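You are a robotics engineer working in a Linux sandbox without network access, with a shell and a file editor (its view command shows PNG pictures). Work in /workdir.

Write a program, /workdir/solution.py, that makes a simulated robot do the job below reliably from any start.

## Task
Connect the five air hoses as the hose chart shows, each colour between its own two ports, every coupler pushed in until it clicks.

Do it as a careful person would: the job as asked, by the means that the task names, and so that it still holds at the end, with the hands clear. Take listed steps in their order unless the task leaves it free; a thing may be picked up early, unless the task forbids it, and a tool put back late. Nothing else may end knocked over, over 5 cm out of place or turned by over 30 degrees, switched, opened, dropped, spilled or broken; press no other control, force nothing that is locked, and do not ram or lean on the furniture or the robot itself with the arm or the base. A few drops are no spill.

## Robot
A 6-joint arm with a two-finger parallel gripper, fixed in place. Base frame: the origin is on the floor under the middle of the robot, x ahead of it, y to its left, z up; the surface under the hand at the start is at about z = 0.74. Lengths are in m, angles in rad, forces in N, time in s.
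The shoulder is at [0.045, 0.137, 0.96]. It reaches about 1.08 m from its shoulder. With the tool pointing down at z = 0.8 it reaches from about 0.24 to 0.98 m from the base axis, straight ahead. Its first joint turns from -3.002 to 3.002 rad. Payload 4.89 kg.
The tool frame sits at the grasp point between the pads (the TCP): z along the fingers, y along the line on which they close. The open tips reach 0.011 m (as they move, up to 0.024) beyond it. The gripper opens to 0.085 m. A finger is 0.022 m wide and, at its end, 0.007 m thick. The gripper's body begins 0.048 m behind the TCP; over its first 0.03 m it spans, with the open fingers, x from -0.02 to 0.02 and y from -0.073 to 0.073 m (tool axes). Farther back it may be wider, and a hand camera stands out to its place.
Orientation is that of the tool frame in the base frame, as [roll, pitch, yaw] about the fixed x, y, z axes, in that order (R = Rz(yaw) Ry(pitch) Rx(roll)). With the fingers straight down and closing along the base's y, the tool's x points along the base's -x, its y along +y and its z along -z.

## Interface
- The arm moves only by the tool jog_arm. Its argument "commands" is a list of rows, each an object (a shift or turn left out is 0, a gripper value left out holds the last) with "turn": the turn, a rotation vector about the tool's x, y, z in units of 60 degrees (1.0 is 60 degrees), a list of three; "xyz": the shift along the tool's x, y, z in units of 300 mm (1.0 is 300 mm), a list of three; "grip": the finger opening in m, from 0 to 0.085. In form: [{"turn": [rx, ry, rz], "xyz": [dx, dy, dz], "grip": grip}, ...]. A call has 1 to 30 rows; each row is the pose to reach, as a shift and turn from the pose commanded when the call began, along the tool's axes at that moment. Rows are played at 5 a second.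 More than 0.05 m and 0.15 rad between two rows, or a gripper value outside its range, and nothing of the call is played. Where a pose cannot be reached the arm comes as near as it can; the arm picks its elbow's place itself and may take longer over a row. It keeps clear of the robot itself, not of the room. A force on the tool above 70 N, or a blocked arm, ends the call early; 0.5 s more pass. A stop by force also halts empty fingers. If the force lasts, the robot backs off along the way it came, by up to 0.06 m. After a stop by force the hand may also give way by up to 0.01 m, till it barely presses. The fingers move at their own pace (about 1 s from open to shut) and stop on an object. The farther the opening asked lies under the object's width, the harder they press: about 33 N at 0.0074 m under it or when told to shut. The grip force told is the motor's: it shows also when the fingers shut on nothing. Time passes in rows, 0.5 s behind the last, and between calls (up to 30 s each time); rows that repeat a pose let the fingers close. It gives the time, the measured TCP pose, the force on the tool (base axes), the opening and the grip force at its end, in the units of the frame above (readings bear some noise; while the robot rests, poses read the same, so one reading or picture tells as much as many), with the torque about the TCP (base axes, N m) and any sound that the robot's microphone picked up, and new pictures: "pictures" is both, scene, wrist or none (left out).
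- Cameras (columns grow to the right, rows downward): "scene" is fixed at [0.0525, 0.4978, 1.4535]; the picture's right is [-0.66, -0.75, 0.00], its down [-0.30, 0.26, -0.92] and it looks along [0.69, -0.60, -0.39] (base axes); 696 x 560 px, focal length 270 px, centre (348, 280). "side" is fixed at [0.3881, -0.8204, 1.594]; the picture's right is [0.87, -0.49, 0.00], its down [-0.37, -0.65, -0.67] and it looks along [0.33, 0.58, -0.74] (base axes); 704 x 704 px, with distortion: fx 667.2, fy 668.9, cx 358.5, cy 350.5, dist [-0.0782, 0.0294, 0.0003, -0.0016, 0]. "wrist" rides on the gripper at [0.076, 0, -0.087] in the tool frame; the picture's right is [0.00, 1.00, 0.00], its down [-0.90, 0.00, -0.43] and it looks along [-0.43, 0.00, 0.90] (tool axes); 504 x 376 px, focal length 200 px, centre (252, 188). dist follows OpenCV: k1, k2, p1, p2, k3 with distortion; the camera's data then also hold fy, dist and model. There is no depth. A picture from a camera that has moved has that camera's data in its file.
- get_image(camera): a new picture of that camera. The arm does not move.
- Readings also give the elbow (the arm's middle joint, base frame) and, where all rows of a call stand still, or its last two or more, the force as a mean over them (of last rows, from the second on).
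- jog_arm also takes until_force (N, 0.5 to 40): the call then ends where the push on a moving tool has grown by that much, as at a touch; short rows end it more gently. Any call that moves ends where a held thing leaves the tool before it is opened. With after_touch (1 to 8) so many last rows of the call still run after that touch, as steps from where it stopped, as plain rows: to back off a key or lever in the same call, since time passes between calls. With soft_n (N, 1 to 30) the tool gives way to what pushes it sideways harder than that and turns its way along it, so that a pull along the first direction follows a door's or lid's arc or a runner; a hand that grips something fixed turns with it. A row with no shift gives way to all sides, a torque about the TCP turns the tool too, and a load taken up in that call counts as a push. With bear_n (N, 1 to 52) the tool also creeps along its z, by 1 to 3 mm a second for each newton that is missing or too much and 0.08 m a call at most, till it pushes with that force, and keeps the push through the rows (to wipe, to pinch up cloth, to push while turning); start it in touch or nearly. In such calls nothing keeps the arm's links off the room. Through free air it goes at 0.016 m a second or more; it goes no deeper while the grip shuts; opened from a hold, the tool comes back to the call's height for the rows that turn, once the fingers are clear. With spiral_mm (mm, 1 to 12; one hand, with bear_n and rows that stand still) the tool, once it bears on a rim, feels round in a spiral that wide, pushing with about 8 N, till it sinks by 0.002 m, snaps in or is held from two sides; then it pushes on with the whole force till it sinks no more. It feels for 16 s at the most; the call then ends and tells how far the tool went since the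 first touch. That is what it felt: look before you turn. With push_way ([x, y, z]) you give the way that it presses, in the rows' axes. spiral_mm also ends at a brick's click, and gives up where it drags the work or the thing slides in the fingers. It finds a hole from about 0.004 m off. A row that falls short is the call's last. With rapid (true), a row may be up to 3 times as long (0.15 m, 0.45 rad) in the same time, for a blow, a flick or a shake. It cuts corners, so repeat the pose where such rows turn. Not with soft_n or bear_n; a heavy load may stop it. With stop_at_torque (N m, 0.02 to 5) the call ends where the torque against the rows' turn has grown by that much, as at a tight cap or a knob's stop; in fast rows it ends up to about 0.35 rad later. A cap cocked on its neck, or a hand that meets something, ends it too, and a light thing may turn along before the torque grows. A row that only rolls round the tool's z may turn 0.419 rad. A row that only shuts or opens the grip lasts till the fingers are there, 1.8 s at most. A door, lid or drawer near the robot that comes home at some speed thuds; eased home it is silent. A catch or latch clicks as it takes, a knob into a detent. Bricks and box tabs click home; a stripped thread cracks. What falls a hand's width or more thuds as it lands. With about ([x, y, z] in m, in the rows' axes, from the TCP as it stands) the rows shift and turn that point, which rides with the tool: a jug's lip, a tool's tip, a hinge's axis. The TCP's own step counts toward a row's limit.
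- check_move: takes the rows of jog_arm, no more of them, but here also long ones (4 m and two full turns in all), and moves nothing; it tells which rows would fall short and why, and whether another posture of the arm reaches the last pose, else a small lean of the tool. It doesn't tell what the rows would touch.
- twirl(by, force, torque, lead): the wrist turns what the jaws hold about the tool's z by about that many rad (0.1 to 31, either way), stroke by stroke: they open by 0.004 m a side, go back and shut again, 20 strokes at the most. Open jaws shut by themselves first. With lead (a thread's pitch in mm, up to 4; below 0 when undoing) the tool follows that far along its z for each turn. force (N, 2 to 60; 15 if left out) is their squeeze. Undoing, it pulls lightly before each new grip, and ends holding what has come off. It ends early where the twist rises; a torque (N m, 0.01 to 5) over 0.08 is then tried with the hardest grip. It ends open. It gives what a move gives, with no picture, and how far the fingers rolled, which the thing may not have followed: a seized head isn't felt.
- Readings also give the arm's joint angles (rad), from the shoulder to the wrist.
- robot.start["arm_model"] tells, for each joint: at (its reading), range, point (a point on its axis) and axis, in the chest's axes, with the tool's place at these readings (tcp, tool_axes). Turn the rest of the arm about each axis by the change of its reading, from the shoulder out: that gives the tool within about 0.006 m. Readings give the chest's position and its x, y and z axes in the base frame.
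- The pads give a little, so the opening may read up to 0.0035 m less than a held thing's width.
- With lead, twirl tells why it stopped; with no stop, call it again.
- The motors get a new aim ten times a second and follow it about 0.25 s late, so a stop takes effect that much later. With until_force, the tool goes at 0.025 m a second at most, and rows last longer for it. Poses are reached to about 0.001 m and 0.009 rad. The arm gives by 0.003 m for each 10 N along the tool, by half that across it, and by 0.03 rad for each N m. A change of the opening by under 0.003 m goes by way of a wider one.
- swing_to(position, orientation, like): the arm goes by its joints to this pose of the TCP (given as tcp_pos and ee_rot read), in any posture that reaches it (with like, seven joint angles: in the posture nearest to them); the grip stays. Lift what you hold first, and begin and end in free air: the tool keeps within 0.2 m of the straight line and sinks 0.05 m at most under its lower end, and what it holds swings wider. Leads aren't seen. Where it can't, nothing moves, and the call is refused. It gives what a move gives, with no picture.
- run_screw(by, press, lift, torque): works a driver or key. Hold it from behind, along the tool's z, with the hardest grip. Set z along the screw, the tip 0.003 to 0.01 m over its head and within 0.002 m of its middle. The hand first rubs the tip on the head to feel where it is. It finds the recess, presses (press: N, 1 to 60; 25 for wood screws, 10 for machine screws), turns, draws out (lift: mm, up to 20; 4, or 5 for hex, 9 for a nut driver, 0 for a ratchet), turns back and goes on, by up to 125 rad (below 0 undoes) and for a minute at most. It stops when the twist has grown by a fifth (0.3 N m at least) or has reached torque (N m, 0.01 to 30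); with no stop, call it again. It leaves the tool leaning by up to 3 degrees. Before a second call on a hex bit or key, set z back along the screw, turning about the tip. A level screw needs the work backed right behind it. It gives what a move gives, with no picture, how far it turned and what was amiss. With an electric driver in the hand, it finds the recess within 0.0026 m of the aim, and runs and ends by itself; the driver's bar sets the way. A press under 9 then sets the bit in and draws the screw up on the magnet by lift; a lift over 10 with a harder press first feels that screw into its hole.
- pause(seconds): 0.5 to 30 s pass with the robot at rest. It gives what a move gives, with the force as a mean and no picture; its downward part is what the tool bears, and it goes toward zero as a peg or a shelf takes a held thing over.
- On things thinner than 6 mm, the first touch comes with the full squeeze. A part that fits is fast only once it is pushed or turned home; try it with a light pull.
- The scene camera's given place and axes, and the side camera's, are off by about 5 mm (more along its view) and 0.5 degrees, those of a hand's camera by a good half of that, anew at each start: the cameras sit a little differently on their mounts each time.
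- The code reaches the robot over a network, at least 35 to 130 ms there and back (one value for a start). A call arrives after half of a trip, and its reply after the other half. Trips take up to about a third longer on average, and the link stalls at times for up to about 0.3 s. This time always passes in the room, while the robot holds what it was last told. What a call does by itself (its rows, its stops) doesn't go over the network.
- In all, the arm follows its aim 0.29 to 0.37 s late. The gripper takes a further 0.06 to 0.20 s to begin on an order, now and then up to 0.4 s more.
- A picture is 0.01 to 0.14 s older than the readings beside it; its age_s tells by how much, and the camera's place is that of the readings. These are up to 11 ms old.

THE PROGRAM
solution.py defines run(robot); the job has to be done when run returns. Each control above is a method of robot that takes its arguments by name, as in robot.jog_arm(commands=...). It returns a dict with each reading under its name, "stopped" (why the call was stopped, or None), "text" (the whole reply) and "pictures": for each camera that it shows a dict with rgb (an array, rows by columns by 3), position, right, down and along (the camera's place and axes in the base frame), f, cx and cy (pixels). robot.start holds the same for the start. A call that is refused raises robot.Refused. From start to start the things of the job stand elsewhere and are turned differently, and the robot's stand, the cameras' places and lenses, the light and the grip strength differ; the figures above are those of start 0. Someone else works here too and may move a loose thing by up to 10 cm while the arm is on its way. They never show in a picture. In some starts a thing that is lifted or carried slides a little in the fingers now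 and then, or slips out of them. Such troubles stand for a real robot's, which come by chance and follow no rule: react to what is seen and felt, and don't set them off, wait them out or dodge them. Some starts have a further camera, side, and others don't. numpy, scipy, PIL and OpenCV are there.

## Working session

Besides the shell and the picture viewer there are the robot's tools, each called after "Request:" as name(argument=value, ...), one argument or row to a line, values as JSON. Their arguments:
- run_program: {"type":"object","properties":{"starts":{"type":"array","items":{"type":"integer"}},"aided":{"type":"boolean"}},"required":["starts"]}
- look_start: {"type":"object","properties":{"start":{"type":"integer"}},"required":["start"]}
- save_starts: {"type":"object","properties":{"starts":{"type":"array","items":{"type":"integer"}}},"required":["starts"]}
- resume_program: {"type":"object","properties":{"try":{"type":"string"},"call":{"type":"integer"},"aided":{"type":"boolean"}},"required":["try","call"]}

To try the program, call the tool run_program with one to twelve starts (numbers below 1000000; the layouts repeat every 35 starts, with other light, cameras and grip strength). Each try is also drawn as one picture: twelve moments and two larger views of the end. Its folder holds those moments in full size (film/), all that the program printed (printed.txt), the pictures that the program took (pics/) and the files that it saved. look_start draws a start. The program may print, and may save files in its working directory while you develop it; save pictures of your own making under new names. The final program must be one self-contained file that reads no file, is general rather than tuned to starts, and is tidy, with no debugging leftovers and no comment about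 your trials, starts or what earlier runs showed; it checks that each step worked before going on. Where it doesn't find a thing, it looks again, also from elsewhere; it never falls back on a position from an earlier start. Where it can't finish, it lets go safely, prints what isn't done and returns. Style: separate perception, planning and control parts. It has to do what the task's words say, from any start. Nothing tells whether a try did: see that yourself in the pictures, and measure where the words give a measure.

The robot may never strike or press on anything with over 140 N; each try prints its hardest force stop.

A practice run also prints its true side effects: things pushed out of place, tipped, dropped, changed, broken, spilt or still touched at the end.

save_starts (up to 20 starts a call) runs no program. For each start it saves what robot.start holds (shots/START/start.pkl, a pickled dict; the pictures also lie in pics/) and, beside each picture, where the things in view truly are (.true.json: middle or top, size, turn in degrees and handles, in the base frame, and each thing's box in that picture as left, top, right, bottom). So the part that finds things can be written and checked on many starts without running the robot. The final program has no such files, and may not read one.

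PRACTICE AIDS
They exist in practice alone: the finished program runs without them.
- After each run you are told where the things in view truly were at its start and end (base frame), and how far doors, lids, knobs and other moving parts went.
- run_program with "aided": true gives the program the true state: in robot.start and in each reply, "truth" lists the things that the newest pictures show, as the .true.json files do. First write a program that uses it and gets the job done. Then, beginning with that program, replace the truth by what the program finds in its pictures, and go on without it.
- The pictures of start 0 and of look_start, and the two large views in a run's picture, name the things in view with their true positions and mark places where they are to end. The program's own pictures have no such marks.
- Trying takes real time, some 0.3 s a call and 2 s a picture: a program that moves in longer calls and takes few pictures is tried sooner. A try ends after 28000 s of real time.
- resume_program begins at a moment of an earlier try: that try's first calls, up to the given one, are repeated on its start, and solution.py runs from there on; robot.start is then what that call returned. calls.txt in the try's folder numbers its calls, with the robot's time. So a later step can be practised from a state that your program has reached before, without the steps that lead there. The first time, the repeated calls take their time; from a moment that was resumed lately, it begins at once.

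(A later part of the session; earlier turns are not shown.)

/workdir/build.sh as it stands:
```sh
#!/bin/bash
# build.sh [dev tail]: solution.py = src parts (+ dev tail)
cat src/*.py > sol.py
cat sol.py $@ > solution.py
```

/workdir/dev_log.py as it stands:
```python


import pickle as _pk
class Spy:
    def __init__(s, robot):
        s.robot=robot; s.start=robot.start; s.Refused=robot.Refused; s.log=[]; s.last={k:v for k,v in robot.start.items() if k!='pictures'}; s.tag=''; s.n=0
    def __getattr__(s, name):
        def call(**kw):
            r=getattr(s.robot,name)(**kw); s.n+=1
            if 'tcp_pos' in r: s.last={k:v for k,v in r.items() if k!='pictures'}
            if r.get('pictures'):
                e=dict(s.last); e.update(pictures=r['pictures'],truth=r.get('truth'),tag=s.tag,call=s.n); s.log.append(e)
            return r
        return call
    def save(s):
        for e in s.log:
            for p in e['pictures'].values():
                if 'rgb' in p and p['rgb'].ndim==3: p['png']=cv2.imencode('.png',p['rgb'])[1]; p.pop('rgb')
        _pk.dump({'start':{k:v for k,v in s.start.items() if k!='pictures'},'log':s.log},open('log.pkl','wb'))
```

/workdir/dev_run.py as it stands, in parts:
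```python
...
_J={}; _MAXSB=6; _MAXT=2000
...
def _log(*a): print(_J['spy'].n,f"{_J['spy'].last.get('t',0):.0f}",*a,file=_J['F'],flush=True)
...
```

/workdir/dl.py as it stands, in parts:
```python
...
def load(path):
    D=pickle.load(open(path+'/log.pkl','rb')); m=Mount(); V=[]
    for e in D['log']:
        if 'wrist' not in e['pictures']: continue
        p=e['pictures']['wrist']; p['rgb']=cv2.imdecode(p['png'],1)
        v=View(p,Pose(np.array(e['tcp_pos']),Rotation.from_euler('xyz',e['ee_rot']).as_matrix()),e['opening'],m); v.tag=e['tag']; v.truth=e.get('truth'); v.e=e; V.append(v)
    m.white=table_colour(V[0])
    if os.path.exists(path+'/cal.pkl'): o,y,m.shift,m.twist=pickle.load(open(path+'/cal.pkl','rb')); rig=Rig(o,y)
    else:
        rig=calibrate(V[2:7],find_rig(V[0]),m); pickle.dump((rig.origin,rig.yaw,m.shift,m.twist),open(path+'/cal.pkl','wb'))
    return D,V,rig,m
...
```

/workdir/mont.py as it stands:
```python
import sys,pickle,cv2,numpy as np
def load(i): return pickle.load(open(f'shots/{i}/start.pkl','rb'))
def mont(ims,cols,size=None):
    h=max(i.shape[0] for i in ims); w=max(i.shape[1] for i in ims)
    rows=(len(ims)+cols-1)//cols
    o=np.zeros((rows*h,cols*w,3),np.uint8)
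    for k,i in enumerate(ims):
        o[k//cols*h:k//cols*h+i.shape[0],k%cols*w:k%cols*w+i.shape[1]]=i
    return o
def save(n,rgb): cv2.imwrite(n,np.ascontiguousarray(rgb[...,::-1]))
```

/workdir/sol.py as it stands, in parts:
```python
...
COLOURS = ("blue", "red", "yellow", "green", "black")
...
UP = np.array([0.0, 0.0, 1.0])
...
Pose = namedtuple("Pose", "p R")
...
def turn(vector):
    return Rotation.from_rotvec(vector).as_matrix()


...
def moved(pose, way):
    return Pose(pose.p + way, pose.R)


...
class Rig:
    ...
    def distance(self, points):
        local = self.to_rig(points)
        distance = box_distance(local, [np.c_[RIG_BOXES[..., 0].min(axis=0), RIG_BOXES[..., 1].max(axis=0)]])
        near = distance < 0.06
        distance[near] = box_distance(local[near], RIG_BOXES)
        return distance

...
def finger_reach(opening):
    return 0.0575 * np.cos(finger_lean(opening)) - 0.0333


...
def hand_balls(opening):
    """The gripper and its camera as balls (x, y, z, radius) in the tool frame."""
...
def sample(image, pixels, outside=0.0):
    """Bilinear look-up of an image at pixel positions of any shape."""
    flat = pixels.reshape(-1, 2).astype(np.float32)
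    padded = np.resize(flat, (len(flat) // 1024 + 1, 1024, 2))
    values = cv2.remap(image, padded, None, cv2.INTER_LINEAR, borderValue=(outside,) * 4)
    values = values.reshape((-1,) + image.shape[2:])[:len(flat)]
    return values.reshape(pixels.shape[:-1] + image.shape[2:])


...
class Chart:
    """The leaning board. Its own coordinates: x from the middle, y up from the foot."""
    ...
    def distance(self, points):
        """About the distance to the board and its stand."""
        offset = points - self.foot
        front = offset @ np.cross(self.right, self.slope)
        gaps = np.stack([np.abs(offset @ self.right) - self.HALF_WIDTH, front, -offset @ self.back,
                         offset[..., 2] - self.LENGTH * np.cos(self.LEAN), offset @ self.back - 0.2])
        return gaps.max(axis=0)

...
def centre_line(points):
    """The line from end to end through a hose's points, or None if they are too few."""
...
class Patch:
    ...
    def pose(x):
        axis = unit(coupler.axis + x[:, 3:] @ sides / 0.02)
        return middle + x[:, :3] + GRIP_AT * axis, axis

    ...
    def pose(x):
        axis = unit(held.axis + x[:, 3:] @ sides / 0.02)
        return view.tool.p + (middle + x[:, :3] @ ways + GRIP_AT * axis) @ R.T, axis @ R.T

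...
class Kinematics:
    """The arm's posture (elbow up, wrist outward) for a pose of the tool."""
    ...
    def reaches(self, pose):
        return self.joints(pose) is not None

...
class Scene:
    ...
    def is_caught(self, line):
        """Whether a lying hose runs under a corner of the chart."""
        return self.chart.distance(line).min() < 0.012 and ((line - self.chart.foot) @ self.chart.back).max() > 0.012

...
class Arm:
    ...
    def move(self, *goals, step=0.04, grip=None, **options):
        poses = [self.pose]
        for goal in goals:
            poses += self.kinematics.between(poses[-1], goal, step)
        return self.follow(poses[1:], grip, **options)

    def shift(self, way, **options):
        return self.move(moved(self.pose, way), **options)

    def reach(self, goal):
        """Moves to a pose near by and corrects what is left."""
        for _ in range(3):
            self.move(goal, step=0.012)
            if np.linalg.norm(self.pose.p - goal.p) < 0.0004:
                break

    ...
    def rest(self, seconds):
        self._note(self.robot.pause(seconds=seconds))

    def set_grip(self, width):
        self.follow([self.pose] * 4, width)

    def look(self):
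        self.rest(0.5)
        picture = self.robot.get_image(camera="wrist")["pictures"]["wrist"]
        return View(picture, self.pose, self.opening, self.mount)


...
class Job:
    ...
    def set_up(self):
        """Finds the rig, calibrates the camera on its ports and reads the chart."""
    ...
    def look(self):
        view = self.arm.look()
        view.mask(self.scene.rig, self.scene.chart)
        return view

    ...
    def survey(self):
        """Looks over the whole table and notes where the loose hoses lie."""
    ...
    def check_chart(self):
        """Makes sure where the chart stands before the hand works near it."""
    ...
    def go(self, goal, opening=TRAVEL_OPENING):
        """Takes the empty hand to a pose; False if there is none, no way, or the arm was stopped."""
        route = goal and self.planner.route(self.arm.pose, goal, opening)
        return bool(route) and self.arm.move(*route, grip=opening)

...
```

Request:
run_program(
  starts=[145,150,155],
  aided=true,
)

```text
start 145: the program ran to its end; ended at 115 s after 91 calls; force stops 0; side effects: none; picture: runs/015_start145/film.png
truly, at the start (base frame, m): blue hose middle [0.626, -0.177, 0.744]; blue coupler middle [0.597, -0.026, 0.747], turned -169.0 degrees; blue coupler middle [0.654, -0.328, 0.747], turned -169.0 degrees; red hose middle [0.821, -0.088, 0.745]; red coupler middle [0.854, 0.117, 0.747], turned 165.0 degrees; red coupler middle [0.785, -0.294, 0.748], turned -101.0 degrees; yellow hose middle [0.803, -0.155, 0.743]; yellow coupler middle [0.809, 0.138, 0.747], turned 175.0 degrees; yellow coupler middle [0.795, -0.449, 0.747], turned 174.0 degrees; green hose middle [0.6, -0.357, 0.744]; green coupler middle [0.549,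 -0.181, 0.747], turned -164.0 degrees; green coupler middle [0.65, -0.534, 0.747], turned -164.0 degrees; black hose middle [0.932, -0.187, 0.746]; black coupler middle [0.885, 0.005, 0.747], turned 178.0 degrees; black coupler middle [0.992, -0.374, 0.748], turned -76.0 degrees
truly, at the end (base frame, m): blue hose middle [0.626, -0.177, 0.744]; blue coupler middle [0.597, -0.026, 0.747], turned -169.0 degrees; blue coupler middle [0.654, -0.328, 0.747], turned -169.0 degrees; red hose middle [0.82, -0.088, 0.744]; red coupler middle [0.854, 0.117, 0.747], turned 167.0 degrees; red coupler middle [0.785, -0.294, 0.748], turned -101.0 degrees; yellow hose middle [0.803, -0.155, 0.743]; yellow coupler middle [0.809, 0.138, 0.747], turned 172.0 degrees; yellow coupler middle [0.795, -0.448, 0.747], turned 175.0 degrees; green hose middle [0.6, -0.357, 0.744]; green coupler middle [0.549, -0.181, 0.747], turned -164.0 degrees; green coupler middle [0.65, -0.534, 0.747], turned -164.0 degrees; black hose middle [0.874, -0.274, 0.75]; black coupler middle [0.805, -0.128, 0.749], turned -16.0 degrees; hose chart middle [1.031, -0.155, 0.873], turned -100.0 degrees

start 150: the program ran to its end; ended at 105 s after 83 calls; force stops 0; side effects: none; picture: runs/015_start150/film.png
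truly, at the start (base frame, m): blue hose middle [0.679, -0.136, 0.744]; blue coupler middle [0.633, 0.01, 0.747], turned -162.0 degrees; blue coupler middle [0.72, -0.284, 0.747], turned -166.0 degrees; red hose middle [0.943, -0.129, 0.747]; red coupler middle [0.89, 0.072, 0.747], turned -168.0 degrees; red coupler middle [1.038, -0.311, 0.748], turned 37.0 degrees; yellow hose middle [0.928, -0.207, 0.743]; yellow coupler middle [0.987, 0.079, 0.747], turned 166.0 degrees; yellow coupler middle [0.887, -0.497, 0.747], turned 174.0 degrees; green hose middle [0.722, -0.361, 0.744]; green coupler middle [0.737, -0.179, 0.747], turned 178.0 degrees; green coupler middle [0.729, -0.543, 0.747], turned -167.0 degrees; black hose middle [0.849, -0.247, 0.744]; black coupler middle [0.873, -0.051, 0.747], turned 163.0 degrees; black coupler middle [0.851, -0.445, 0.747], turned -178.0 degrees
truly, at the end (base frame, m): blue hose middle [0.679, -0.136, 0.744]; blue coupler middle [0.633, 0.01, 0.747], turned -162.0 degrees; blue coupler middle [0.72, -0.284, 0.747], turned -166.0 degrees; red hose middle [0.882, -0.219, 0.747]; red coupler middle [0.892, -0.049, 0.748], turned 154.0 degrees; red coupler middle [1.025, -0.283, 0.751], turned 93.0 degrees; yellow hose middle [0.925, -0.207, 0.743]; yellow coupler middle [0.969, 0.082, 0.747], turned 173.0 degrees; yellow coupler middle [0.887, -0.497, 0.747], turned 174.0 degrees; green hose middle [0.722, -0.361, 0.744]; green coupler middle [0.737, -0.179, 0.747], turned 178.0 degrees; green coupler middle [0.729, -0.543, 0.747], turned -167.0 degrees; black hose middle [0.847, -0.25, 0.743]; black coupler middle [0.871, -0.054, 0.747], turned 11.0 degrees; black coupler middle [0.851, -0.447, 0.747], turned -178.0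 degrees; hose chart middle [1.06, -0.1, 0.873], turned -94.0 degrees

start 155: the program ran to its end; ended at 102 s after 86 calls; force stops 0; side effects: none; picture: runs/015_start155/film.png
truly, at the start (base frame, m): blue hose middle [0.593, -0.229, 0.744]; blue coupler middle [0.618, -0.078, 0.747], turned 171.0 degrees; blue coupler middle [0.566, -0.381, 0.747], turned 171.0 degrees; red hose middle [0.849, -0.133, 0.745]; red coupler middle [0.867, 0.073, 0.747], turned 160.0 degrees; red coupler middle [0.868, -0.339, 0.747], turned -159.0 degrees; yellow hose middle [0.808, -0.328, 0.743]; yellow coupler middle [0.895, -0.049, 0.747], turned 152.0 degrees; yellow coupler middle [0.747, -0.614, 0.747], turned 164.0 degrees; green hose middle [0.635, -0.415, 0.744]; green coupler middle [0.624, -0.232, 0.747], turned -177.0 degrees; green coupler middle [0.643, -0.598, 0.747], turned -177.0 degrees; black hose middle [0.899, -0.281, 0.746]; black coupler middle [0.945, -0.089, 0.747], turned -12.0 degrees; black coupler middle [0.846, -0.472, 0.747], turned 165.0 degrees
truly, at the end (base frame, m): blue hose middle [0.593, -0.229, 0.744]; blue coupler middle [0.618, -0.078, 0.747], turned 171.0 degrees; blue coupler middle [0.566, -0.381, 0.747], turned 171.0 degrees; red hose middle [0.82, -0.132, 0.748]; red coupler middle [0.867, 0.07, 0.747], turned 150.0 degrees; red coupler middle [0.797, -0.339, 0.748], turned -91.0 degrees; yellow hose middle [0.8, -0.327, 0.743]; yellow coupler middle [0.892, -0.053, 0.747], turned 142.0 degrees; yellow coupler middle [0.747, -0.614, 0.747], turned 168.0 degrees; green hose middle [0.635, -0.415, 0.744]; green coupler middle [0.624, -0.232, 0.747], turned -177.0 degrees; green coupler middle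 [0.643, -0.598, 0.747], turned -177.0 degrees; black hose middle [0.842, -0.216, 0.748]; black coupler middle [0.97, -0.09, 0.748], turned -59.0 degrees; black coupler middle [0.827, -0.387, 0.748], turned -160.0 degrees; hose chart middle [0.999, -0.31, 0.873], turned -74.0 degrees
```

```bash
cd /workdir && cat > xl.sh <<'E'
#!/bin/bash
for d in runs/$1_start*; do grep -E "^[0-9]+ [0-9]+ X|Error" $d/log.txt | sed -E 's/^([0-9]+) [0-9]+ X/\1/; s/ +/ /g; s/\. / /g; s/\.\]/]/g' | cut -c1-${2:-100}; done
E
chmod +x xl.sh; ./xl.sh 015 80; cat > ct.py <<'E'
# ct.py RUNNO cam tag[,tag] -> montage of pictures with these tags, one row per start
from dl import *
ims=[]; tags=sys.argv[3].split(',')
for r in sorted(glob.glob(f'runs/{sys.argv[1]}_start*')):
    D=pickle.load(open(r+'/log.pkl','rb'))
    for t in tags:
        E=[e for e in D['log'] if e['tag']==t and sys.argv[2] in e['pictures']]
        im=cv2.imdecode(E[-1]['pictures'][sys.argv[2]]['png'],1) if E else np.zeros((376,504,3),np.uint8)
        if sys.argv[2]=='side' and E:
            p=E[-1]['pictures']['side']; q=(np.array(E[-1]['tcp_pos'])-p['position'])@np.array([p[k] for k in('right','down','along')]).T; c=(p['cx']+p['f']*q[0]/q[2],p['cy']+p['f']*q[1]/q[2])
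            im=cv2.resize(cv2.getRectSubPix(im,(168,125),c),(504,376),interpolation=cv2.INTER_CUBIC)
        cv2.putText(im,f"{r.split('start')[1]} {t}",(5,20),0,.6,(255,0,255),2); ims.append(im)
save('v/a.png',mont(ims,len(tags)))
E
python3 ct.py 015 wrist down,out,forward
```

```text
39 variant 0 black d -0.04557539115221602
41 start tcp [195 -87 344] chart [0 0 0] [] F [-0.1 -0.3 -0.1] op 0.0274 [[-247,
41 pitch 0.0
48 down tcp [-105 -13 25] chart [-201 1058 873] -104.0 F [-0.1 -0.1 -0 ] op 0.0 
51 plough tcp [-66 -13 25] chart [-201 1057 873] -104.0 F [-0.4 -0.3 0.4] op 0.0
54 plough tcp [-50 -14 24] chart [-200 1060 873] -103.0 F [-0.8 -0.3 0.6] op 0.0
57 plough tcp [-36 -12 24] chart [-199 1062 873] -103.0 F [-1.1 0.3 0.1] op 0.0 
60 plough tcp [-21 -13 25] chart [-188 1061 873] -102.0 F [-1.1 0.1 0 ] op 0.0 [
63 plough tcp [ -4 -13 25] chart [-173 1058 873] -101.0 F [-0.8 0.3 -0.2] op 0.0
66 plough tcp [ 10 -13 25] chart [-159 1055 873] -100.0 F [-0.9 -0 -0.2] op 0.0 
69 plough tcp [ 24 -13 25] chart [-143 1051 873] -99.0 F [-1 -0 -0.2] op 0.0 [[-
72 plough tcp [ 39 -12 25] chart [-126 1049 873] -98.0 F [-1.3 -0 0.1] op 0.0 [[
76 out tcp [ 39 -12 25] chart [-126 1049 873] -98.0 F [-0.8 -0.3 0 ] op 0.0 [[-1
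81 forward tcp [ 39 -53 25] chart [-123 1038 873] -100.0 F [-0.4 0.9 -0.2] op 0.
90 end tcp [ -79 -206 402] chart [-121 1036 873] -100.0 F [-0.1 0.4 0.2] op 0.02
39 variant 0 red d -0.010231490206831714
41 start tcp [ 130 -158 347] chart [0 0 0] [] F [-0 0.3 -0.2] op 0.0283 [[-322, 
41 pitch 0.30000000000000004
49 down tcp [-71 -20 27] chart [ 1 1092 873] -93.0 F [-0.1 0 0.1] op 0.0001 [[-3
52 plough tcp [-31 -20 27] chart [ 1 1093 873] -93.0 F [-0.7 -0 -0.1] op 0.0001 
55 plough tcp [-15 -19 27] chart [ 2 1097 873] -91.0 F [-0.7 -0.4 0.1] op 0.0001
58 plough tcp [ -0 -20 27] chart [ 4 1095 873] -91.0 F [-1.2 0.4 0.4] op 0.0001 
61 plough tcp [ 15 -20 27] chart [ 17 1093 873] -91.0 F [-0.8 -0.1 0 ] op 0.0001
64 plough tcp [ 30 -20 27] chart [ 31 1090 873] -90.0 F [-0.6 0.8 1.3] op 0.0001
68 out tcp [ 30 -20 27] chart [ 31 1090 873] -90.0 F [-0.8 0.4 1.5] op 0.0001 [[
73 forward tcp [ 30 -59 27] chart [ 36 1078 873] -92.0 F [-0.4 0.7 0.1] op 0.000
82 end tcp [-166 -199 400] chart [ 52 1063 873] -94.0 F [ 0.3 -0.1 0 ] op 0.0279
39 variant 0 black d -0.02778240886032976
41 start tcp [-221 -194 348] chart [0 0 0] -75.0 F [ 0 -0 -0.1] op 0.0284 [[95, 
41 pitch 0.0
49 down tcp [-87 -14 25] chart [-0 1 0] -75.0 F [-0.1 0.2 0 ] op 0.0001 [[95, 65
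52 plough tcp [-49 -12 25] chart [0 2 0] -75.0 F [-0.6 0.2 -0.1] op 0.0001 [[96,
55 plough tcp [-33 -13 25] chart [3 5 0] -76.0 F [-1 0.7 -0.1] op 0.0001 [[79, 9
58 plough tcp [-18 -12 25] chart [14 4 0] -77.0 F [-1.2 0.4 -0.2] op 0.0001 [[67
61 plough tcp [ -3 -13 25] chart [28 0 0] -78.0 F [-1.8 0.5 2.4] op 0.0001 [[60,
64 plough tcp [ 12 -13 25] chart [44 -3 0] -79.0 F [-0.9 0.1 0.2] op 0.0001 [[56
67 plough tcp [ 28 -13 25] chart [61 -6 0] -80.0 F [-2 -0.1 2.6] op 0.0001 [[71,
71 out tcp [ 28 -13 25] chart [61 -6 0] -80.0 F [-2.2 -0.2 2.8] op 0.0001 [[71, 
76 forward tcp [ 28 -53 24] chart [ 69 -30 0] -75.0 F [-0.4 0.9 0 ] op 0.0001 [[
85 end tcp [ 63 -156 400] chart [ 77 -37 0] -74.0 F [ 0.1 -0.1 0.2] op 0.0279 [[
```

View /workdir/v/a.png

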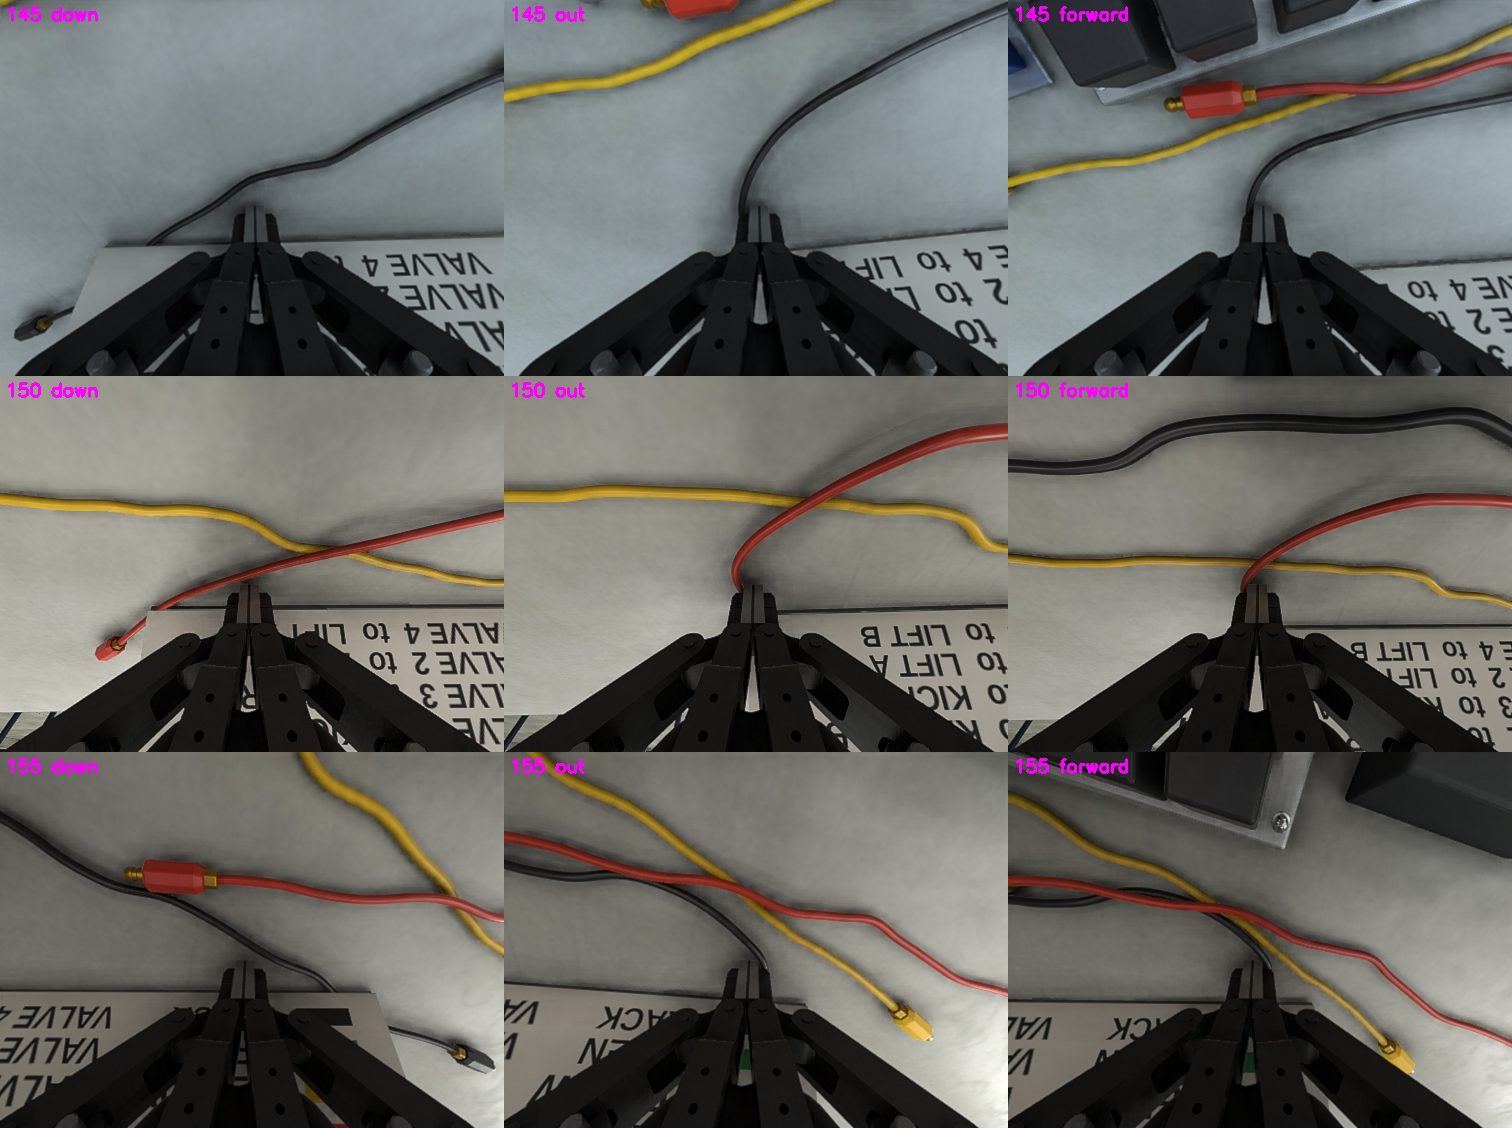

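```bash
cd /workdir; cat > dev_e5.py <<'E'

def patch():
    def exp(job):
        job.set_up(); sc=job.scene; arm=job.arm; spy=_J['spy']; job.survey(); ch=sc.chart; ch0=None
        lines={c:centre_line(sc.clouds[c]) for c in COLOURS}
        col=[c for c in COLOURS if lines[c] is not None and sc.is_caught(lines[c])][0]; L=lines[col]
        y=(L-ch.foot)@ch.back
        if y[0]>y[-1]: L,y=L[::-1],y[::-1]
        i=np.argmax(y>0); X=L[i]-y[i]*ch.back; out=ch.right*np.sign((X-ch.foot)@ch.right); corner=ch.foot+0.21*out; corner[2]=sc.rig.table
        A=np.array([out,ch.back,UP]); d=(X-corner)@out
        P=lambda x,y,z:corner+np.array([x,y,z])@A
        def note(tag,wrist=False):
            spy.tag=tag; arm.rest(0.5); T=spy.get_image(camera='side')['truth']
            t=[t for t in T if 'chart' in t['name']]
            if wrist or not t: arm.look(); t=t or [t for t in spy.log[-1]['truth'] if 'chart' in t['name']]
            if not t: t=[t for t in spy.get_image(camera='scene')['truth'] if 'chart' in t['name']]
            tip=arm.pose.p+arm.pose.R[:,2]*finger_reach(arm.opening)
            if t:
                c=Chart(np.zeros(3),np.radians(t[0]['yaw'])); o=c.right*np.sign(c.right@out); cn=np.r_[t[0]['centre'][:2],sc.rig.table]-0.0968*c.back+0.21*o
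                rel=((tip-cn)@np.array([o,c.back,UP]).T*1e3).round(); cn=((cn-corner)@A.T*1e3).round()[:2]
            _log('X',tag,'tip',t and rel,'corner',t and cn,t and (t[0]['yaw'],t[0]['tilt']),'F',(arm.force@A.T).round(1),'op',arm.opening)
        _log('X',col,'d',round(d,4))
        _EXP(job,arm,ch,out,d,P,note,L,i,col)
        arm.set_grip(0.02); arm.shift(0.05*UP); job.check_chart(); note('end',True)
    Job.run=exp
E
cat > dev_x1.py <<'E'
def _EXP(job,arm,ch,out,d,P,note,L,i,col):
    def tipdown(x,y,z,opening,pitch):
        R=np.array([-ch.back,np.cross(-UP,-ch.back),-UP]).T@turn([0,-pitch,0])
        return Pose(P(x,y,z)-R@np.array([-0.011,0,finger_reach(opening)])+max(0,-(R@[0.022,0,0])[2])*UP,R)
    pitch=next(p for p in np.arange(0,0.9,0.1) if arm.kinematics.reaches(tipdown(0.07,-0.003,0.001,0,p))); _log('X pitch',pitch)
    job.go(tipdown(d-0.02,-0.003,0.04,0.07,pitch),0.07); arm.reach(tipdown(d-0.02,-0.002,0.001,0.07,pitch)); note('down',True)
    for w in (0.06,0.05,0.04,0.03,0.02,0.01,0.0):
        arm.move(tipdown(d+0.005-0.025*max(w-0.01,0)/0.06,-0.002,0.0005,w,pitch)); arm.set_grip(w)
    note('shut',True)
    base=moved(arm.pose,0.006*UP); c=P(d+0.005,0.002,0.009); arm.move(base); note('lift'); x=0
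    for name,axis,amp in (('yaw',UP,0.45),('pitch',out*np.sign((np.cross(out,UP)@-ch.back)),0.3),('roll',ch.back,0.7)):
        for rep in range(2):
            ps=[]
            for k in range(4):
                for a in np.array([0.33,0.67,1,1,0.67,0.33,0,])*amp*(-1)**k+(amp*(name=='pitch')):
                    x+=0.002/7; R=turn(axis*a); ps.append(Pose(c+x*out+R@(base.p-c),R@base.R))
            _log('X unreach',sum(not arm.kinematics.reaches(p) for p in ps))
            arm.move(*ps,Pose(base.p+x*out,base.R)); note(name)
    note('out',True); arm.shift(-0.03*ch.back,step=0.005); note('forward',True)
E
./build.sh dev_log.py dev_run.py dev_e5.py dev_x1.py
```

```text
(no output)
```

Request:
run_program(
  starts=[145,150,155],
  aided=true,
)

```text
start 145: the program ran to its end; ended at 183 s after 111 calls; force stops 0; side effects: none; picture: runs/016_start145/film.png
truly, at the start (base frame, m): blue hose middle [0.626, -0.177, 0.744]; blue coupler middle [0.597, -0.026, 0.747], turned -169.0 degrees; blue coupler middle [0.654, -0.328, 0.747], turned -169.0 degrees; red hose middle [0.821, -0.088, 0.745]; red coupler middle [0.854, 0.117, 0.747], turned 165.0 degrees; red coupler middle [0.785, -0.294, 0.748], turned -101.0 degrees; yellow hose middle [0.803, -0.155, 0.743]; yellow coupler middle [0.809, 0.138, 0.747], turned 175.0 degrees; yellow coupler middle [0.795, -0.449, 0.747], turned 174.0 degrees; green hose middle [0.6, -0.357, 0.744]; green coupler middle [0.549, -0.181, 0.747], turned -164.0 degrees; green coupler middle [0.65, -0.534, 0.747], turned -164.0 degrees; black hose middle [0.932, -0.187, 0.746]; black coupler middle [0.885, 0.005, 0.747], turned 178.0 degrees; black coupler middle [0.992, -0.374, 0.748], turned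 -76.0 degrees
truly, at the end (base frame, m): blue hose middle [0.626, -0.177, 0.744]; blue coupler middle [0.597, -0.026, 0.747], turned -169.0 degrees; blue coupler middle [0.654, -0.328, 0.747], turned -169.0 degrees; red hose middle [0.816, -0.087, 0.745]; red coupler middle [0.854, 0.117, 0.747], turned 156.0 degrees; red coupler middle [0.785, -0.294, 0.748], turned -102.0 degrees; yellow hose middle [0.803, -0.155, 0.743]; yellow coupler middle [0.809, 0.138, 0.747], turned 175.0 degrees; yellow coupler middle [0.795, -0.449, 0.747], turned 173.0 degrees; green hose middle [0.6, -0.357, 0.744]; green coupler middle [0.549, -0.181, 0.747], turned -164.0 degrees; green coupler middle [0.65, -0.534, 0.747], turned -164.0 degrees; black hose middle [0.882, -0.218, 0.75]; black coupler middle [0.823, -0.058, 0.747], turned -14.0 degrees; hose chart middle [1.04, -0.113, 0.873], turned -104.0 degrees

start 150: the program ran to its end; ended at 127 s after 89 calls; force stops 2, the hardest at 70 N; side effects: red hose is still touched; picture: runs/016_start150/film.png
truly, at the start (base frame, m): blue hose middle [0.679, -0.136, 0.744]; blue coupler middle [0.633, 0.01, 0.747], turned -162.0 degrees; blue coupler middle [0.72, -0.284, 0.747], turned -166.0 degrees; red hose middle [0.943, -0.129, 0.747]; red coupler middle [0.89, 0.072, 0.747], turned -168.0 degrees; red coupler middle [1.038, -0.311, 0.748], turned 37.0 degrees; yellow hose middle [0.928, -0.207, 0.743]; yellow coupler middle [0.987, 0.079, 0.747], turned 166.0 degrees; yellow coupler middle [0.887, -0.497, 0.747], turned 174.0 degrees; green hose middle [0.722, -0.361, 0.744]; green coupler middle [0.737, -0.179, 0.747], turned 178.0 degrees; green coupler middle [0.729, -0.543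, 0.747], turned -167.0 degrees; black hose middle [0.849, -0.247, 0.744]; black coupler middle [0.873, -0.051, 0.747], turned 163.0 degrees; black coupler middle [0.851, -0.445, 0.747], turned -178.0 degrees
truly, at the end (base frame, m): blue hose middle [0.679, -0.136, 0.744]; blue coupler middle [0.72, -0.284, 0.747], turned -166.0 degrees; red hose middle [0.92, -0.207, 0.749]; red coupler middle [0.889, -0.027, 0.748], turned 170.0 degrees; yellow hose middle [0.927, -0.207, 0.743]; yellow coupler middle [0.981, 0.08, 0.747], turned 170.0 degrees; yellow coupler middle [0.887, -0.497, 0.747], turned 174.0 degrees; green hose middle [0.722, -0.361, 0.744]; green coupler middle [0.737, -0.179, 0.747], turned 178.0 degrees; green coupler middle [0.729, -0.543, 0.747], turned -167.0 degrees; black hose middle [0.848, -0.248, 0.743]; black coupler middle [0.871, -0.052, 0.747], turned 165.0 degrees; black coupler middle [0.851, -0.446, 0.747], turned -176.0 degrees; hose chart middle [1.084, -0.079, 0.873], turned -91.0 degrees
CRASH

start 155: the program ran to its end; ended at 156 s after 111 calls; force stops 0; side effects: none; picture: runs/016_start155/film.png
truly, at the start (base frame, m): blue hose middle [0.593, -0.229, 0.744]; blue coupler middle [0.618, -0.078, 0.747], turned 171.0 degrees; blue coupler middle [0.566, -0.381, 0.747], turned 171.0 degrees; red hose middle [0.849, -0.133, 0.745]; red coupler middle [0.867, 0.073, 0.747], turned 160.0 degrees; red coupler middle [0.868, -0.339, 0.747], turned -159.0 degrees; yellow hose middle [0.808, -0.328, 0.743]; yellow coupler middle [0.895, -0.049, 0.747], turned 152.0 degrees; yellow coupler middle [0.747, -0.614, 0.747], turned 164.0 degrees; green hose middle [0.635, -0.415, 0.744]; green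 coupler middle [0.624, -0.232, 0.747], turned -177.0 degrees; green coupler middle [0.643, -0.598, 0.747], turned -177.0 degrees; black hose middle [0.899, -0.281, 0.746]; black coupler middle [0.945, -0.089, 0.747], turned -12.0 degrees; black coupler middle [0.846, -0.472, 0.747], turned 165.0 degrees
truly, at the end (base frame, m): blue hose middle [0.593, -0.229, 0.744]; blue coupler middle [0.618, -0.078, 0.747], turned 171.0 degrees; blue coupler middle [0.566, -0.381, 0.747], turned 171.0 degrees; red hose middle [0.844, -0.133, 0.745]; red coupler middle [0.866, 0.074, 0.747], turned 167.0 degrees; red coupler middle [0.803, -0.337, 0.747], turned -12.0 degrees; yellow hose middle [0.808, -0.328, 0.743]; yellow coupler middle [0.895, -0.049, 0.747], turned 150.0 degrees; yellow coupler middle [0.747, -0.614, 0.747], turned 163.0 degrees; green hose middle [0.635, -0.415, 0.744]; green coupler middle [0.624, -0.232, 0.747], turned -177.0 degrees; green coupler middle [0.643, -0.598, 0.747], turned -177.0 degrees; black hose middle [0.858, -0.234, 0.749]; black coupler middle [0.979, -0.093, 0.748], turned -49.0 degrees; black coupler middle [0.804, -0.412, 0.747], turned 177.0 degrees; hose chart middle [1.009, -0.316, 0.873], turned -77.0 degrees
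```

```bash
cd /workdir && ./xl.sh 016 100 | grep -v "unreach 0"; python3 ct.py 016 wrist shut,out,forward
```

```text
39 black d -0.0464
39 pitch 0.0
47 down tip [-69 -21 1] corner [ 1 10] (-104.0, 0) F [-0.1 0.2 -0 ] op 0.0702
65 shut tip [-38 -23 1] corner [-3 12] (-104.0, 0) F [ 1.7 -1.1 2.4] op 0.0043
68 lift tip [-38 -24 5] corner [-4 12] (-104.0, 0) F [-0.3 -0 -1.1] op 0.0043
72 yaw tip [-31 -31 7] corner [-3 20] (-103.0, 0) F [-0.1 -0.4 -0.4] op 0.0043
76 yaw tip [-36 -32 6] corner [ 9 22] (-102.0, 0) F [0.2 0.2 0 ] op 0.0043
80 pitch tip [-29 -30 7] corner [11 19] (-102.0, 0) F [-0.3 0.6 -0.2] op 0.0043
84 pitch tip [-24 -30 6] corner [13 19] (-102.0, 0) F [-0.4 0.1 0.5] op 0.0037
88 roll tip [-29 -31 7] corner [25 20] (-101.0, 0) F [-0.6 -0.2 0 ] op 0.0035
92 roll tip [-32 -31 5] corner [35 20] (-100.0, 0) F [ 0.2 -0.2 0.2] op 0.0028
96 out tip [-32 -31 5] corner [35 20] (-100.0, 0) F [ 0.4 -0.3 0.4] op 0.0028
101 forward tip [-32 -27 6] corner [ 38 -15] (-104.0, 0) F [-0.4 0.4 0.2] op 0.0028
110 end tip [-126 -170 384] corner [ 38 -15] (-104.0, 0) F [ 0.3 0.1 -0 ] op 0.0276
39 red d -0.0098
39 pitch 0.2
47 down tip [-29 -14 3] corner [-0 1] (-93.0, 0) F [ 0 -0.1 0.1] op 0.0707
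65 shut tip [ -8 -21 3] corner [3 8] (-92.0, 0) F [-0.6 -0.1 -0.1] op 0.004
68 lift tip [ -8 -20 8] corner [3 7] (-92.0, 0) F [-0.4 0.1 -0.9] op 0.004
72 yaw tip [ -6 -21 9] corner [9 8] (-91.0, 0) F [-0.5 0.4 -0.9] op 0.004
76 yaw tip [ -7 -19 8] corner [18 7] (-91.0, 0) F [-0.4 -0.1 -0.2] op 0.004
79 pitch tip [ -8 -26 9] corner [22 17] (-89.0, 0) F [-0.5 0.9 1.5] op 0.004
82 pitch tip [ -4 -21 9] corner [23 13] (-90.0, 0) F [-1.1 1.3 2.7] op 0.004
82 unreach 12
86 roll tip [ 2 -18 9] corner [30 2] (-91.0, 0) F [-0.9 0.7 -0.2] op 0.004
86 unreach 12
39 black d -0.0281
39 pitch 0.0
47 down tip [-49 -12 2] corner [ 1 -0] (-75.0, 0) F [ 0.1 -0.1 -0.4] op 0.0705
65 shut tip [-29 -19 0] corner [6 6] (-76.0, 0) F [ 0.7 -0 -0.5] op 0.0045
68 lift tip [-30 -23 5] corner [6 9] (-76.0, 1) F [-0.1 0.2 -1.4] op 0.0045
72 yaw tip [-35 -25 6] corner [19 13] (-77.0, 1) F [-0.3 -0.1 -1.2] op 0.0045
76 yaw tip [-41 -24 7] corner [33 13] (-78.0, 1) F [-0.3 -0.2 -1.8] op 0.0045
80 pitch tip [-47 -23 6] corner [46 11] (-79.0, 0) F [-0.1 -0.1 -1.6] op 0.0045
84 pitch tip [-51 -21 6] corner [58 13] (-80.0, 0) F [-0.6 -0.1 -0.9] op 0.0045
84 unreach 8
88 roll tip [-51 -22 7] corner [62 11] (-80.0, 0) F [-0.7 0.3 -1.2] op 0.0045
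88 unreach 8
92 roll tip [-52 -21 7] corner [75 12] (-81.0, 0) F [-0.2 0.5 -1.6] op 0.0045
96 out tip [-52 -22 7] corner [75 12] (-81.0, 0) F [-0.3 0.2 -1.5] op 0.0045
101 forward tip [-49 -21 6] corner [ 74 -22] (-77.0, 0) F [-0.5 -0.1 -0.7] op 0.0045
110 end tip [ -21 -114 385] corner [ 74 -22] (-77.0, 0) F [ 0.1 -0 0.2] op 0.0283
```

View /workdir/v/a.png

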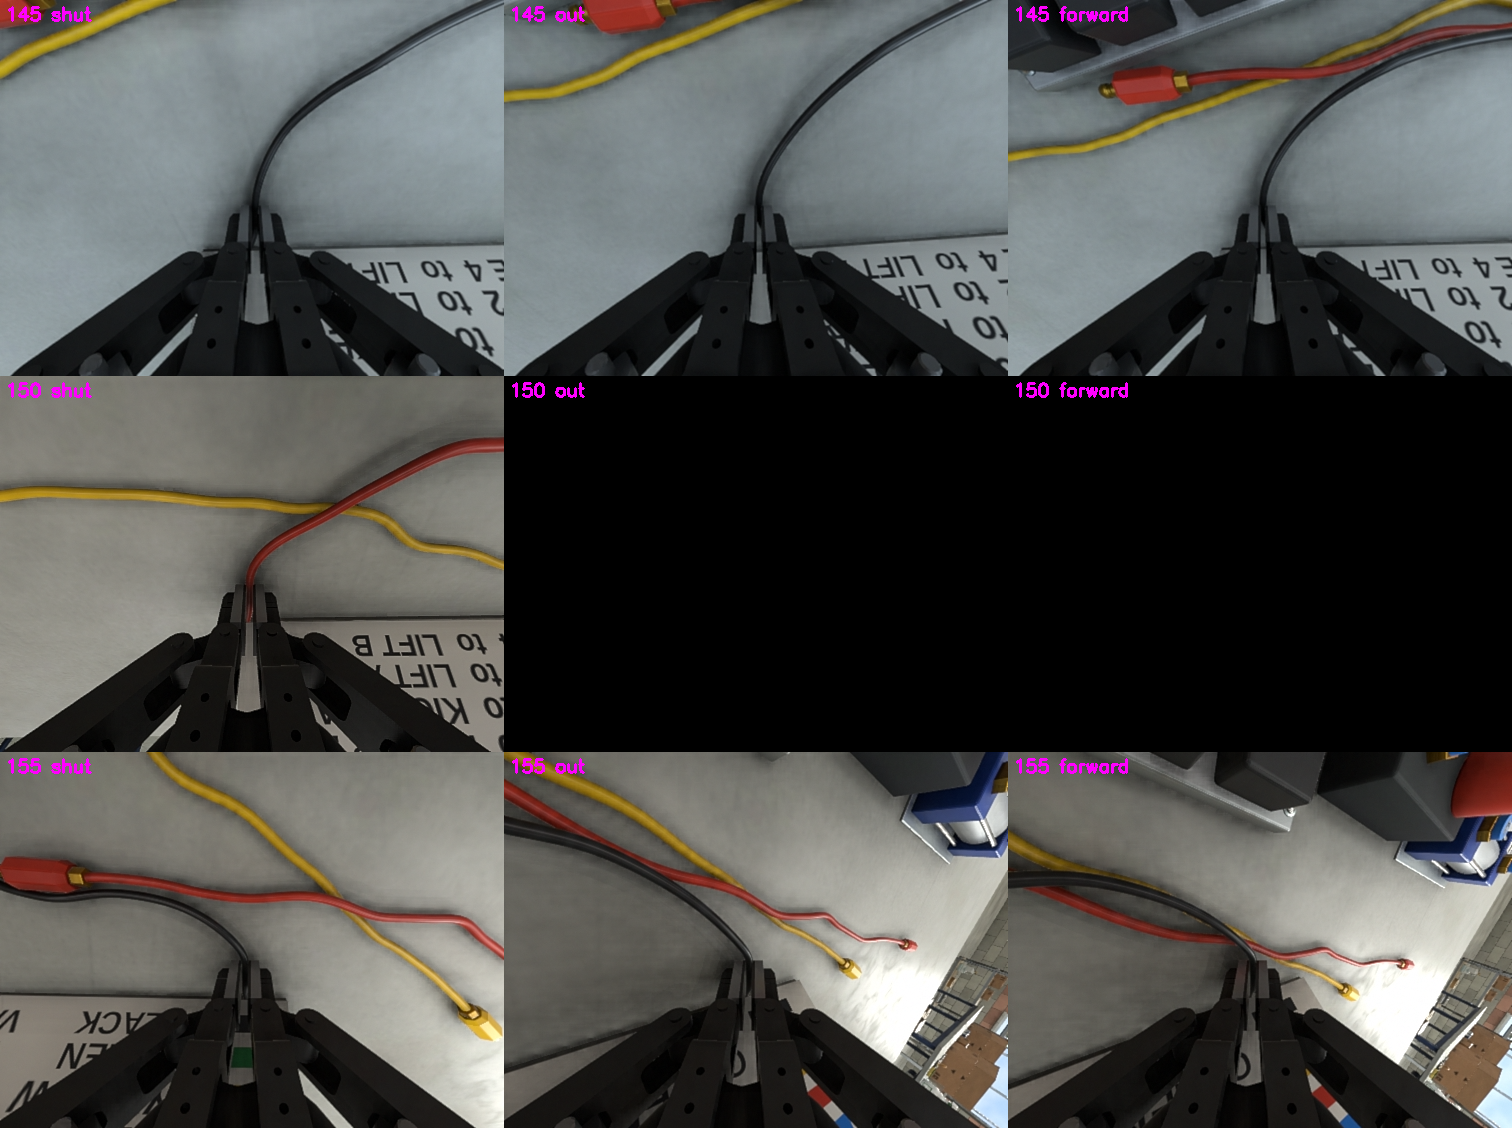

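```bash
cd /workdir; cat > dev_x2.py <<'E'
def fork_pose(corner,out,back,psi,w,pitch):
    A=np.array([out,back,UP]); hand=np.cross(out,back)[2]
    n=np.cos(psi)*out+np.sin(psi)*back; t=np.sin(psi)*out-np.cos(psi)*back
    rho=np.arcsin(0.011/(w+0.008)); n=n*np.cos(rho)+UP*np.sin(rho)
    y=n*np.sign(np.cross(t,n)@-UP); R=np.array([t,y,np.cross(t,y)]).T
    R=turn(np.cross(UP,-back)*pitch)@R
    balls=hand_balls(round(w,4)); pts=balls[:,:3]@R.T@A.T; r=balls[:,3]; isA=balls[:,1]*(y@n)>0; tips=r==0
    z=0.0007-pts[tips,2].min(); face=pts[:,1]-(pts[:,2]+z)*np.tan(Chart.LEAN)
    yy=-0.002-face[tips&~isA].max(); x=-pts[tips&isA&(face+yy>0),0].min()
    return Pose(corner+np.array([x,yy,z])@A,R)
def fork_steps(corner,out,back,d,kin):
    steps=[]
    for xb in np.r_[np.arange(-d+0.018,0.012,-0.006),0.012,0.008,0.004,0,-0.004]:
        psi=np.arctan2(0.024,xb); w=max(np.hypot(0.024,xb)//0.004*0.004,0.024)
        steps.append((next(p for p in (fork_pose(corner,out,back,psi,w,q) for q in np.arange(0,0.7,0.05)) if kin.reaches(moved(p,0.01*back))),w))
    return steps
def _EXP(job,arm,ch,out,d,P,note,L,i,col):
    steps=fork_steps(P(0,0,0),out,ch.back,d,arm.kinematics); p,w=steps[0]
    job.go(moved(p,0.05*UP+0.006*out-0.01*ch.back),w); arm.move(moved(p,0.015*UP+0.006*out),step=0.01); arm.move(moved(p,0.006*out),step=0.002,until_force=5); note('down',True)
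    for k,(p,w) in enumerate(steps):
        arm.move(p,step=0.002); arm.set_grip(w)
        if k%3==2: note('fork',k==len(steps)//3*3-4)
    note('shut',True)
    p=steps[-1][0]; arm.shift(0.02*out,step=0.003); note('out',True)
    arm.shift(0.02*out-0.02*ch.back,step=0.003); note('forward',True)
E
./build.sh dev_log.py dev_run.py dev_e5.py dev_x2.py; python3 - <<'E'
from dl import *
exec(open('dev_x2.py').read())
for s,d,sg in ((145,-0.046,1),(150,-0.01,1),(155,-0.028,-1)):
    r=f'runs/016_start{s}'; D=pickle.load(open(r+'/log.pkl','rb')); o,y,_,_=pickle.load(open(r+'/cal.pkl','rb')); kin=Kinematics(D['start'])
    ch={145:Chart(np.array([0.9796,-0.0593,0.742]),np.radians(-104.6)),150:Chart(np.array([0.994,-0.046,0.742]),np.radians(-92.2)),155:Chart(np.array([0.9625,-0.401,0.742]),np.radians(-74.7))}[s]
    out=ch.right*sg; c=ch.foot+0.21*out; c[2]=0.74; A=np.array([out,ch.back,UP])
    for p,w in fork_steps(c,out,ch.back,d,kin)[::2]:
        b=hand_balls(w); pts=p.p+b[:,:3]@p.R.T; g=ch.distance(pts)-b[:,3]
        print(s,w,((p.p-c)@A.T*1e3).round(),(p.R[:,2]@A.T).round(2),'gap',(g.min()*1e3).round(),((pts[g.argmin()]-c)@A.T*1e3).round())
E
```

```text
145 0.068 [-27.  -0.  23.] [ 0.14  0.05 -0.99] gap -1.0 [ 2. 25. 57.]
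145 0.056 [-21.  -1.  26.] [ 0.16  0.07 -0.99] gap 0.0 [ 0. 21. 29.]
145 0.044 [-13.  -1.  28.] [ 0.18  0.11 -0.98] gap 0.0 [-0. 20. 29.]
145 0.036000000000000004 [-7. -1. 29.] [ 0.19  0.16 -0.97] gap 0.0 [-0. 19. 29.]
145 0.028 [ 1. -1. 30.] [ 0.17  0.25 -0.95] gap 0.0 [-0. 17. 29.]
145 0.024 [ 5. -1. 30.] [ 0.11  0.33 -0.94] gap -0.0 [-1. 15. 28.]
145 0.024 [11.  3. 30.] [ 0.    0.34 -0.94] gap -1.0 [ 3. 31. 67.]
150 0.036000000000000004 [-7. -2. 30.] [ 0.19  0.21 -0.96] gap -0.0 [-0. 19. 31.]
150 0.028 [ 1. -1. 30.] [ 0.17  0.25 -0.95] gap 0.0 [ 0. 17. 29.]
150 0.024 [ 5. -1. 30.] [ 0.11  0.33 -0.94] gap -0.0 [-1. 15. 28.]
150 0.024 [11.  3. 30.] [ 0.    0.34 -0.94] gap -1.0 [ 3. 31. 67.]
155 0.048 [-16.  -2.  28.] [ 0.17  0.09 -0.98] gap 0.0 [ 0. 19. 29.]
155 0.04 [-10.  -1.  29.] [ 0.19  0.13 -0.97] gap 0.0 [-0. 19. 29.]
155 0.032 [-3. -1. 30.] [ 0.19  0.2  -0.96] gap 0.0 [-0. 19. 29.]
155 0.024 [ 3. -2. 30.] [ 0.15  0.31 -0.94] gap 0.0 [ 0. 17. 22.]
155 0.024 [ 8.  1. 30.] [ 0.06  0.34 -0.94] gap -0.0 [-0. 16. 28.]
155 0.024 [15.  1. 30.] [-0.06  0.34 -0.94] gap 0.0 [-0. 26. 14.]
```

```bash
cd /workdir && python3 - <<'E'
s=open('dev_x2.py').read()
s=s.replace("x=-pts[tips&isA&(face+yy>0),0].min()","x=-pts[tips&isA&((face+yy>0)|(psi==0)),0].min()")
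s=s.replace("""    job.go(moved(p,0.05*UP+0.006*out-0.01*ch.back),w); arm.move(moved(p,0.015*UP+0.006*out),step=0.01); arm.move(moved(p,0.006*out),step=0.002,until_force=5); note('down',True)
""","""    flat=next(q for q in (fork_pose(P(0,0,0),out,ch.back,0,w,q) for q in np.arange(0,0.7,0.05)) if arm.kinematics.reaches(moved(q,0.01*ch.back))); first=moved(flat,-0.055*out)
    job.go(moved(first,0.05*UP),w); arm.move(moved(first,0.015*UP),step=0.01); arm.move(first,step=0.002,until_force=5); note('down',True)
    arm.move(moved(flat,0.005*out),moved(p,0.005*out),step=0.003); note('lined',True)
""")
open('dev_x2.py','w').write(s)
E
./build.sh dev_log.py dev_run.py dev_e5.py dev_x2.py
```

```text
(no output)
```

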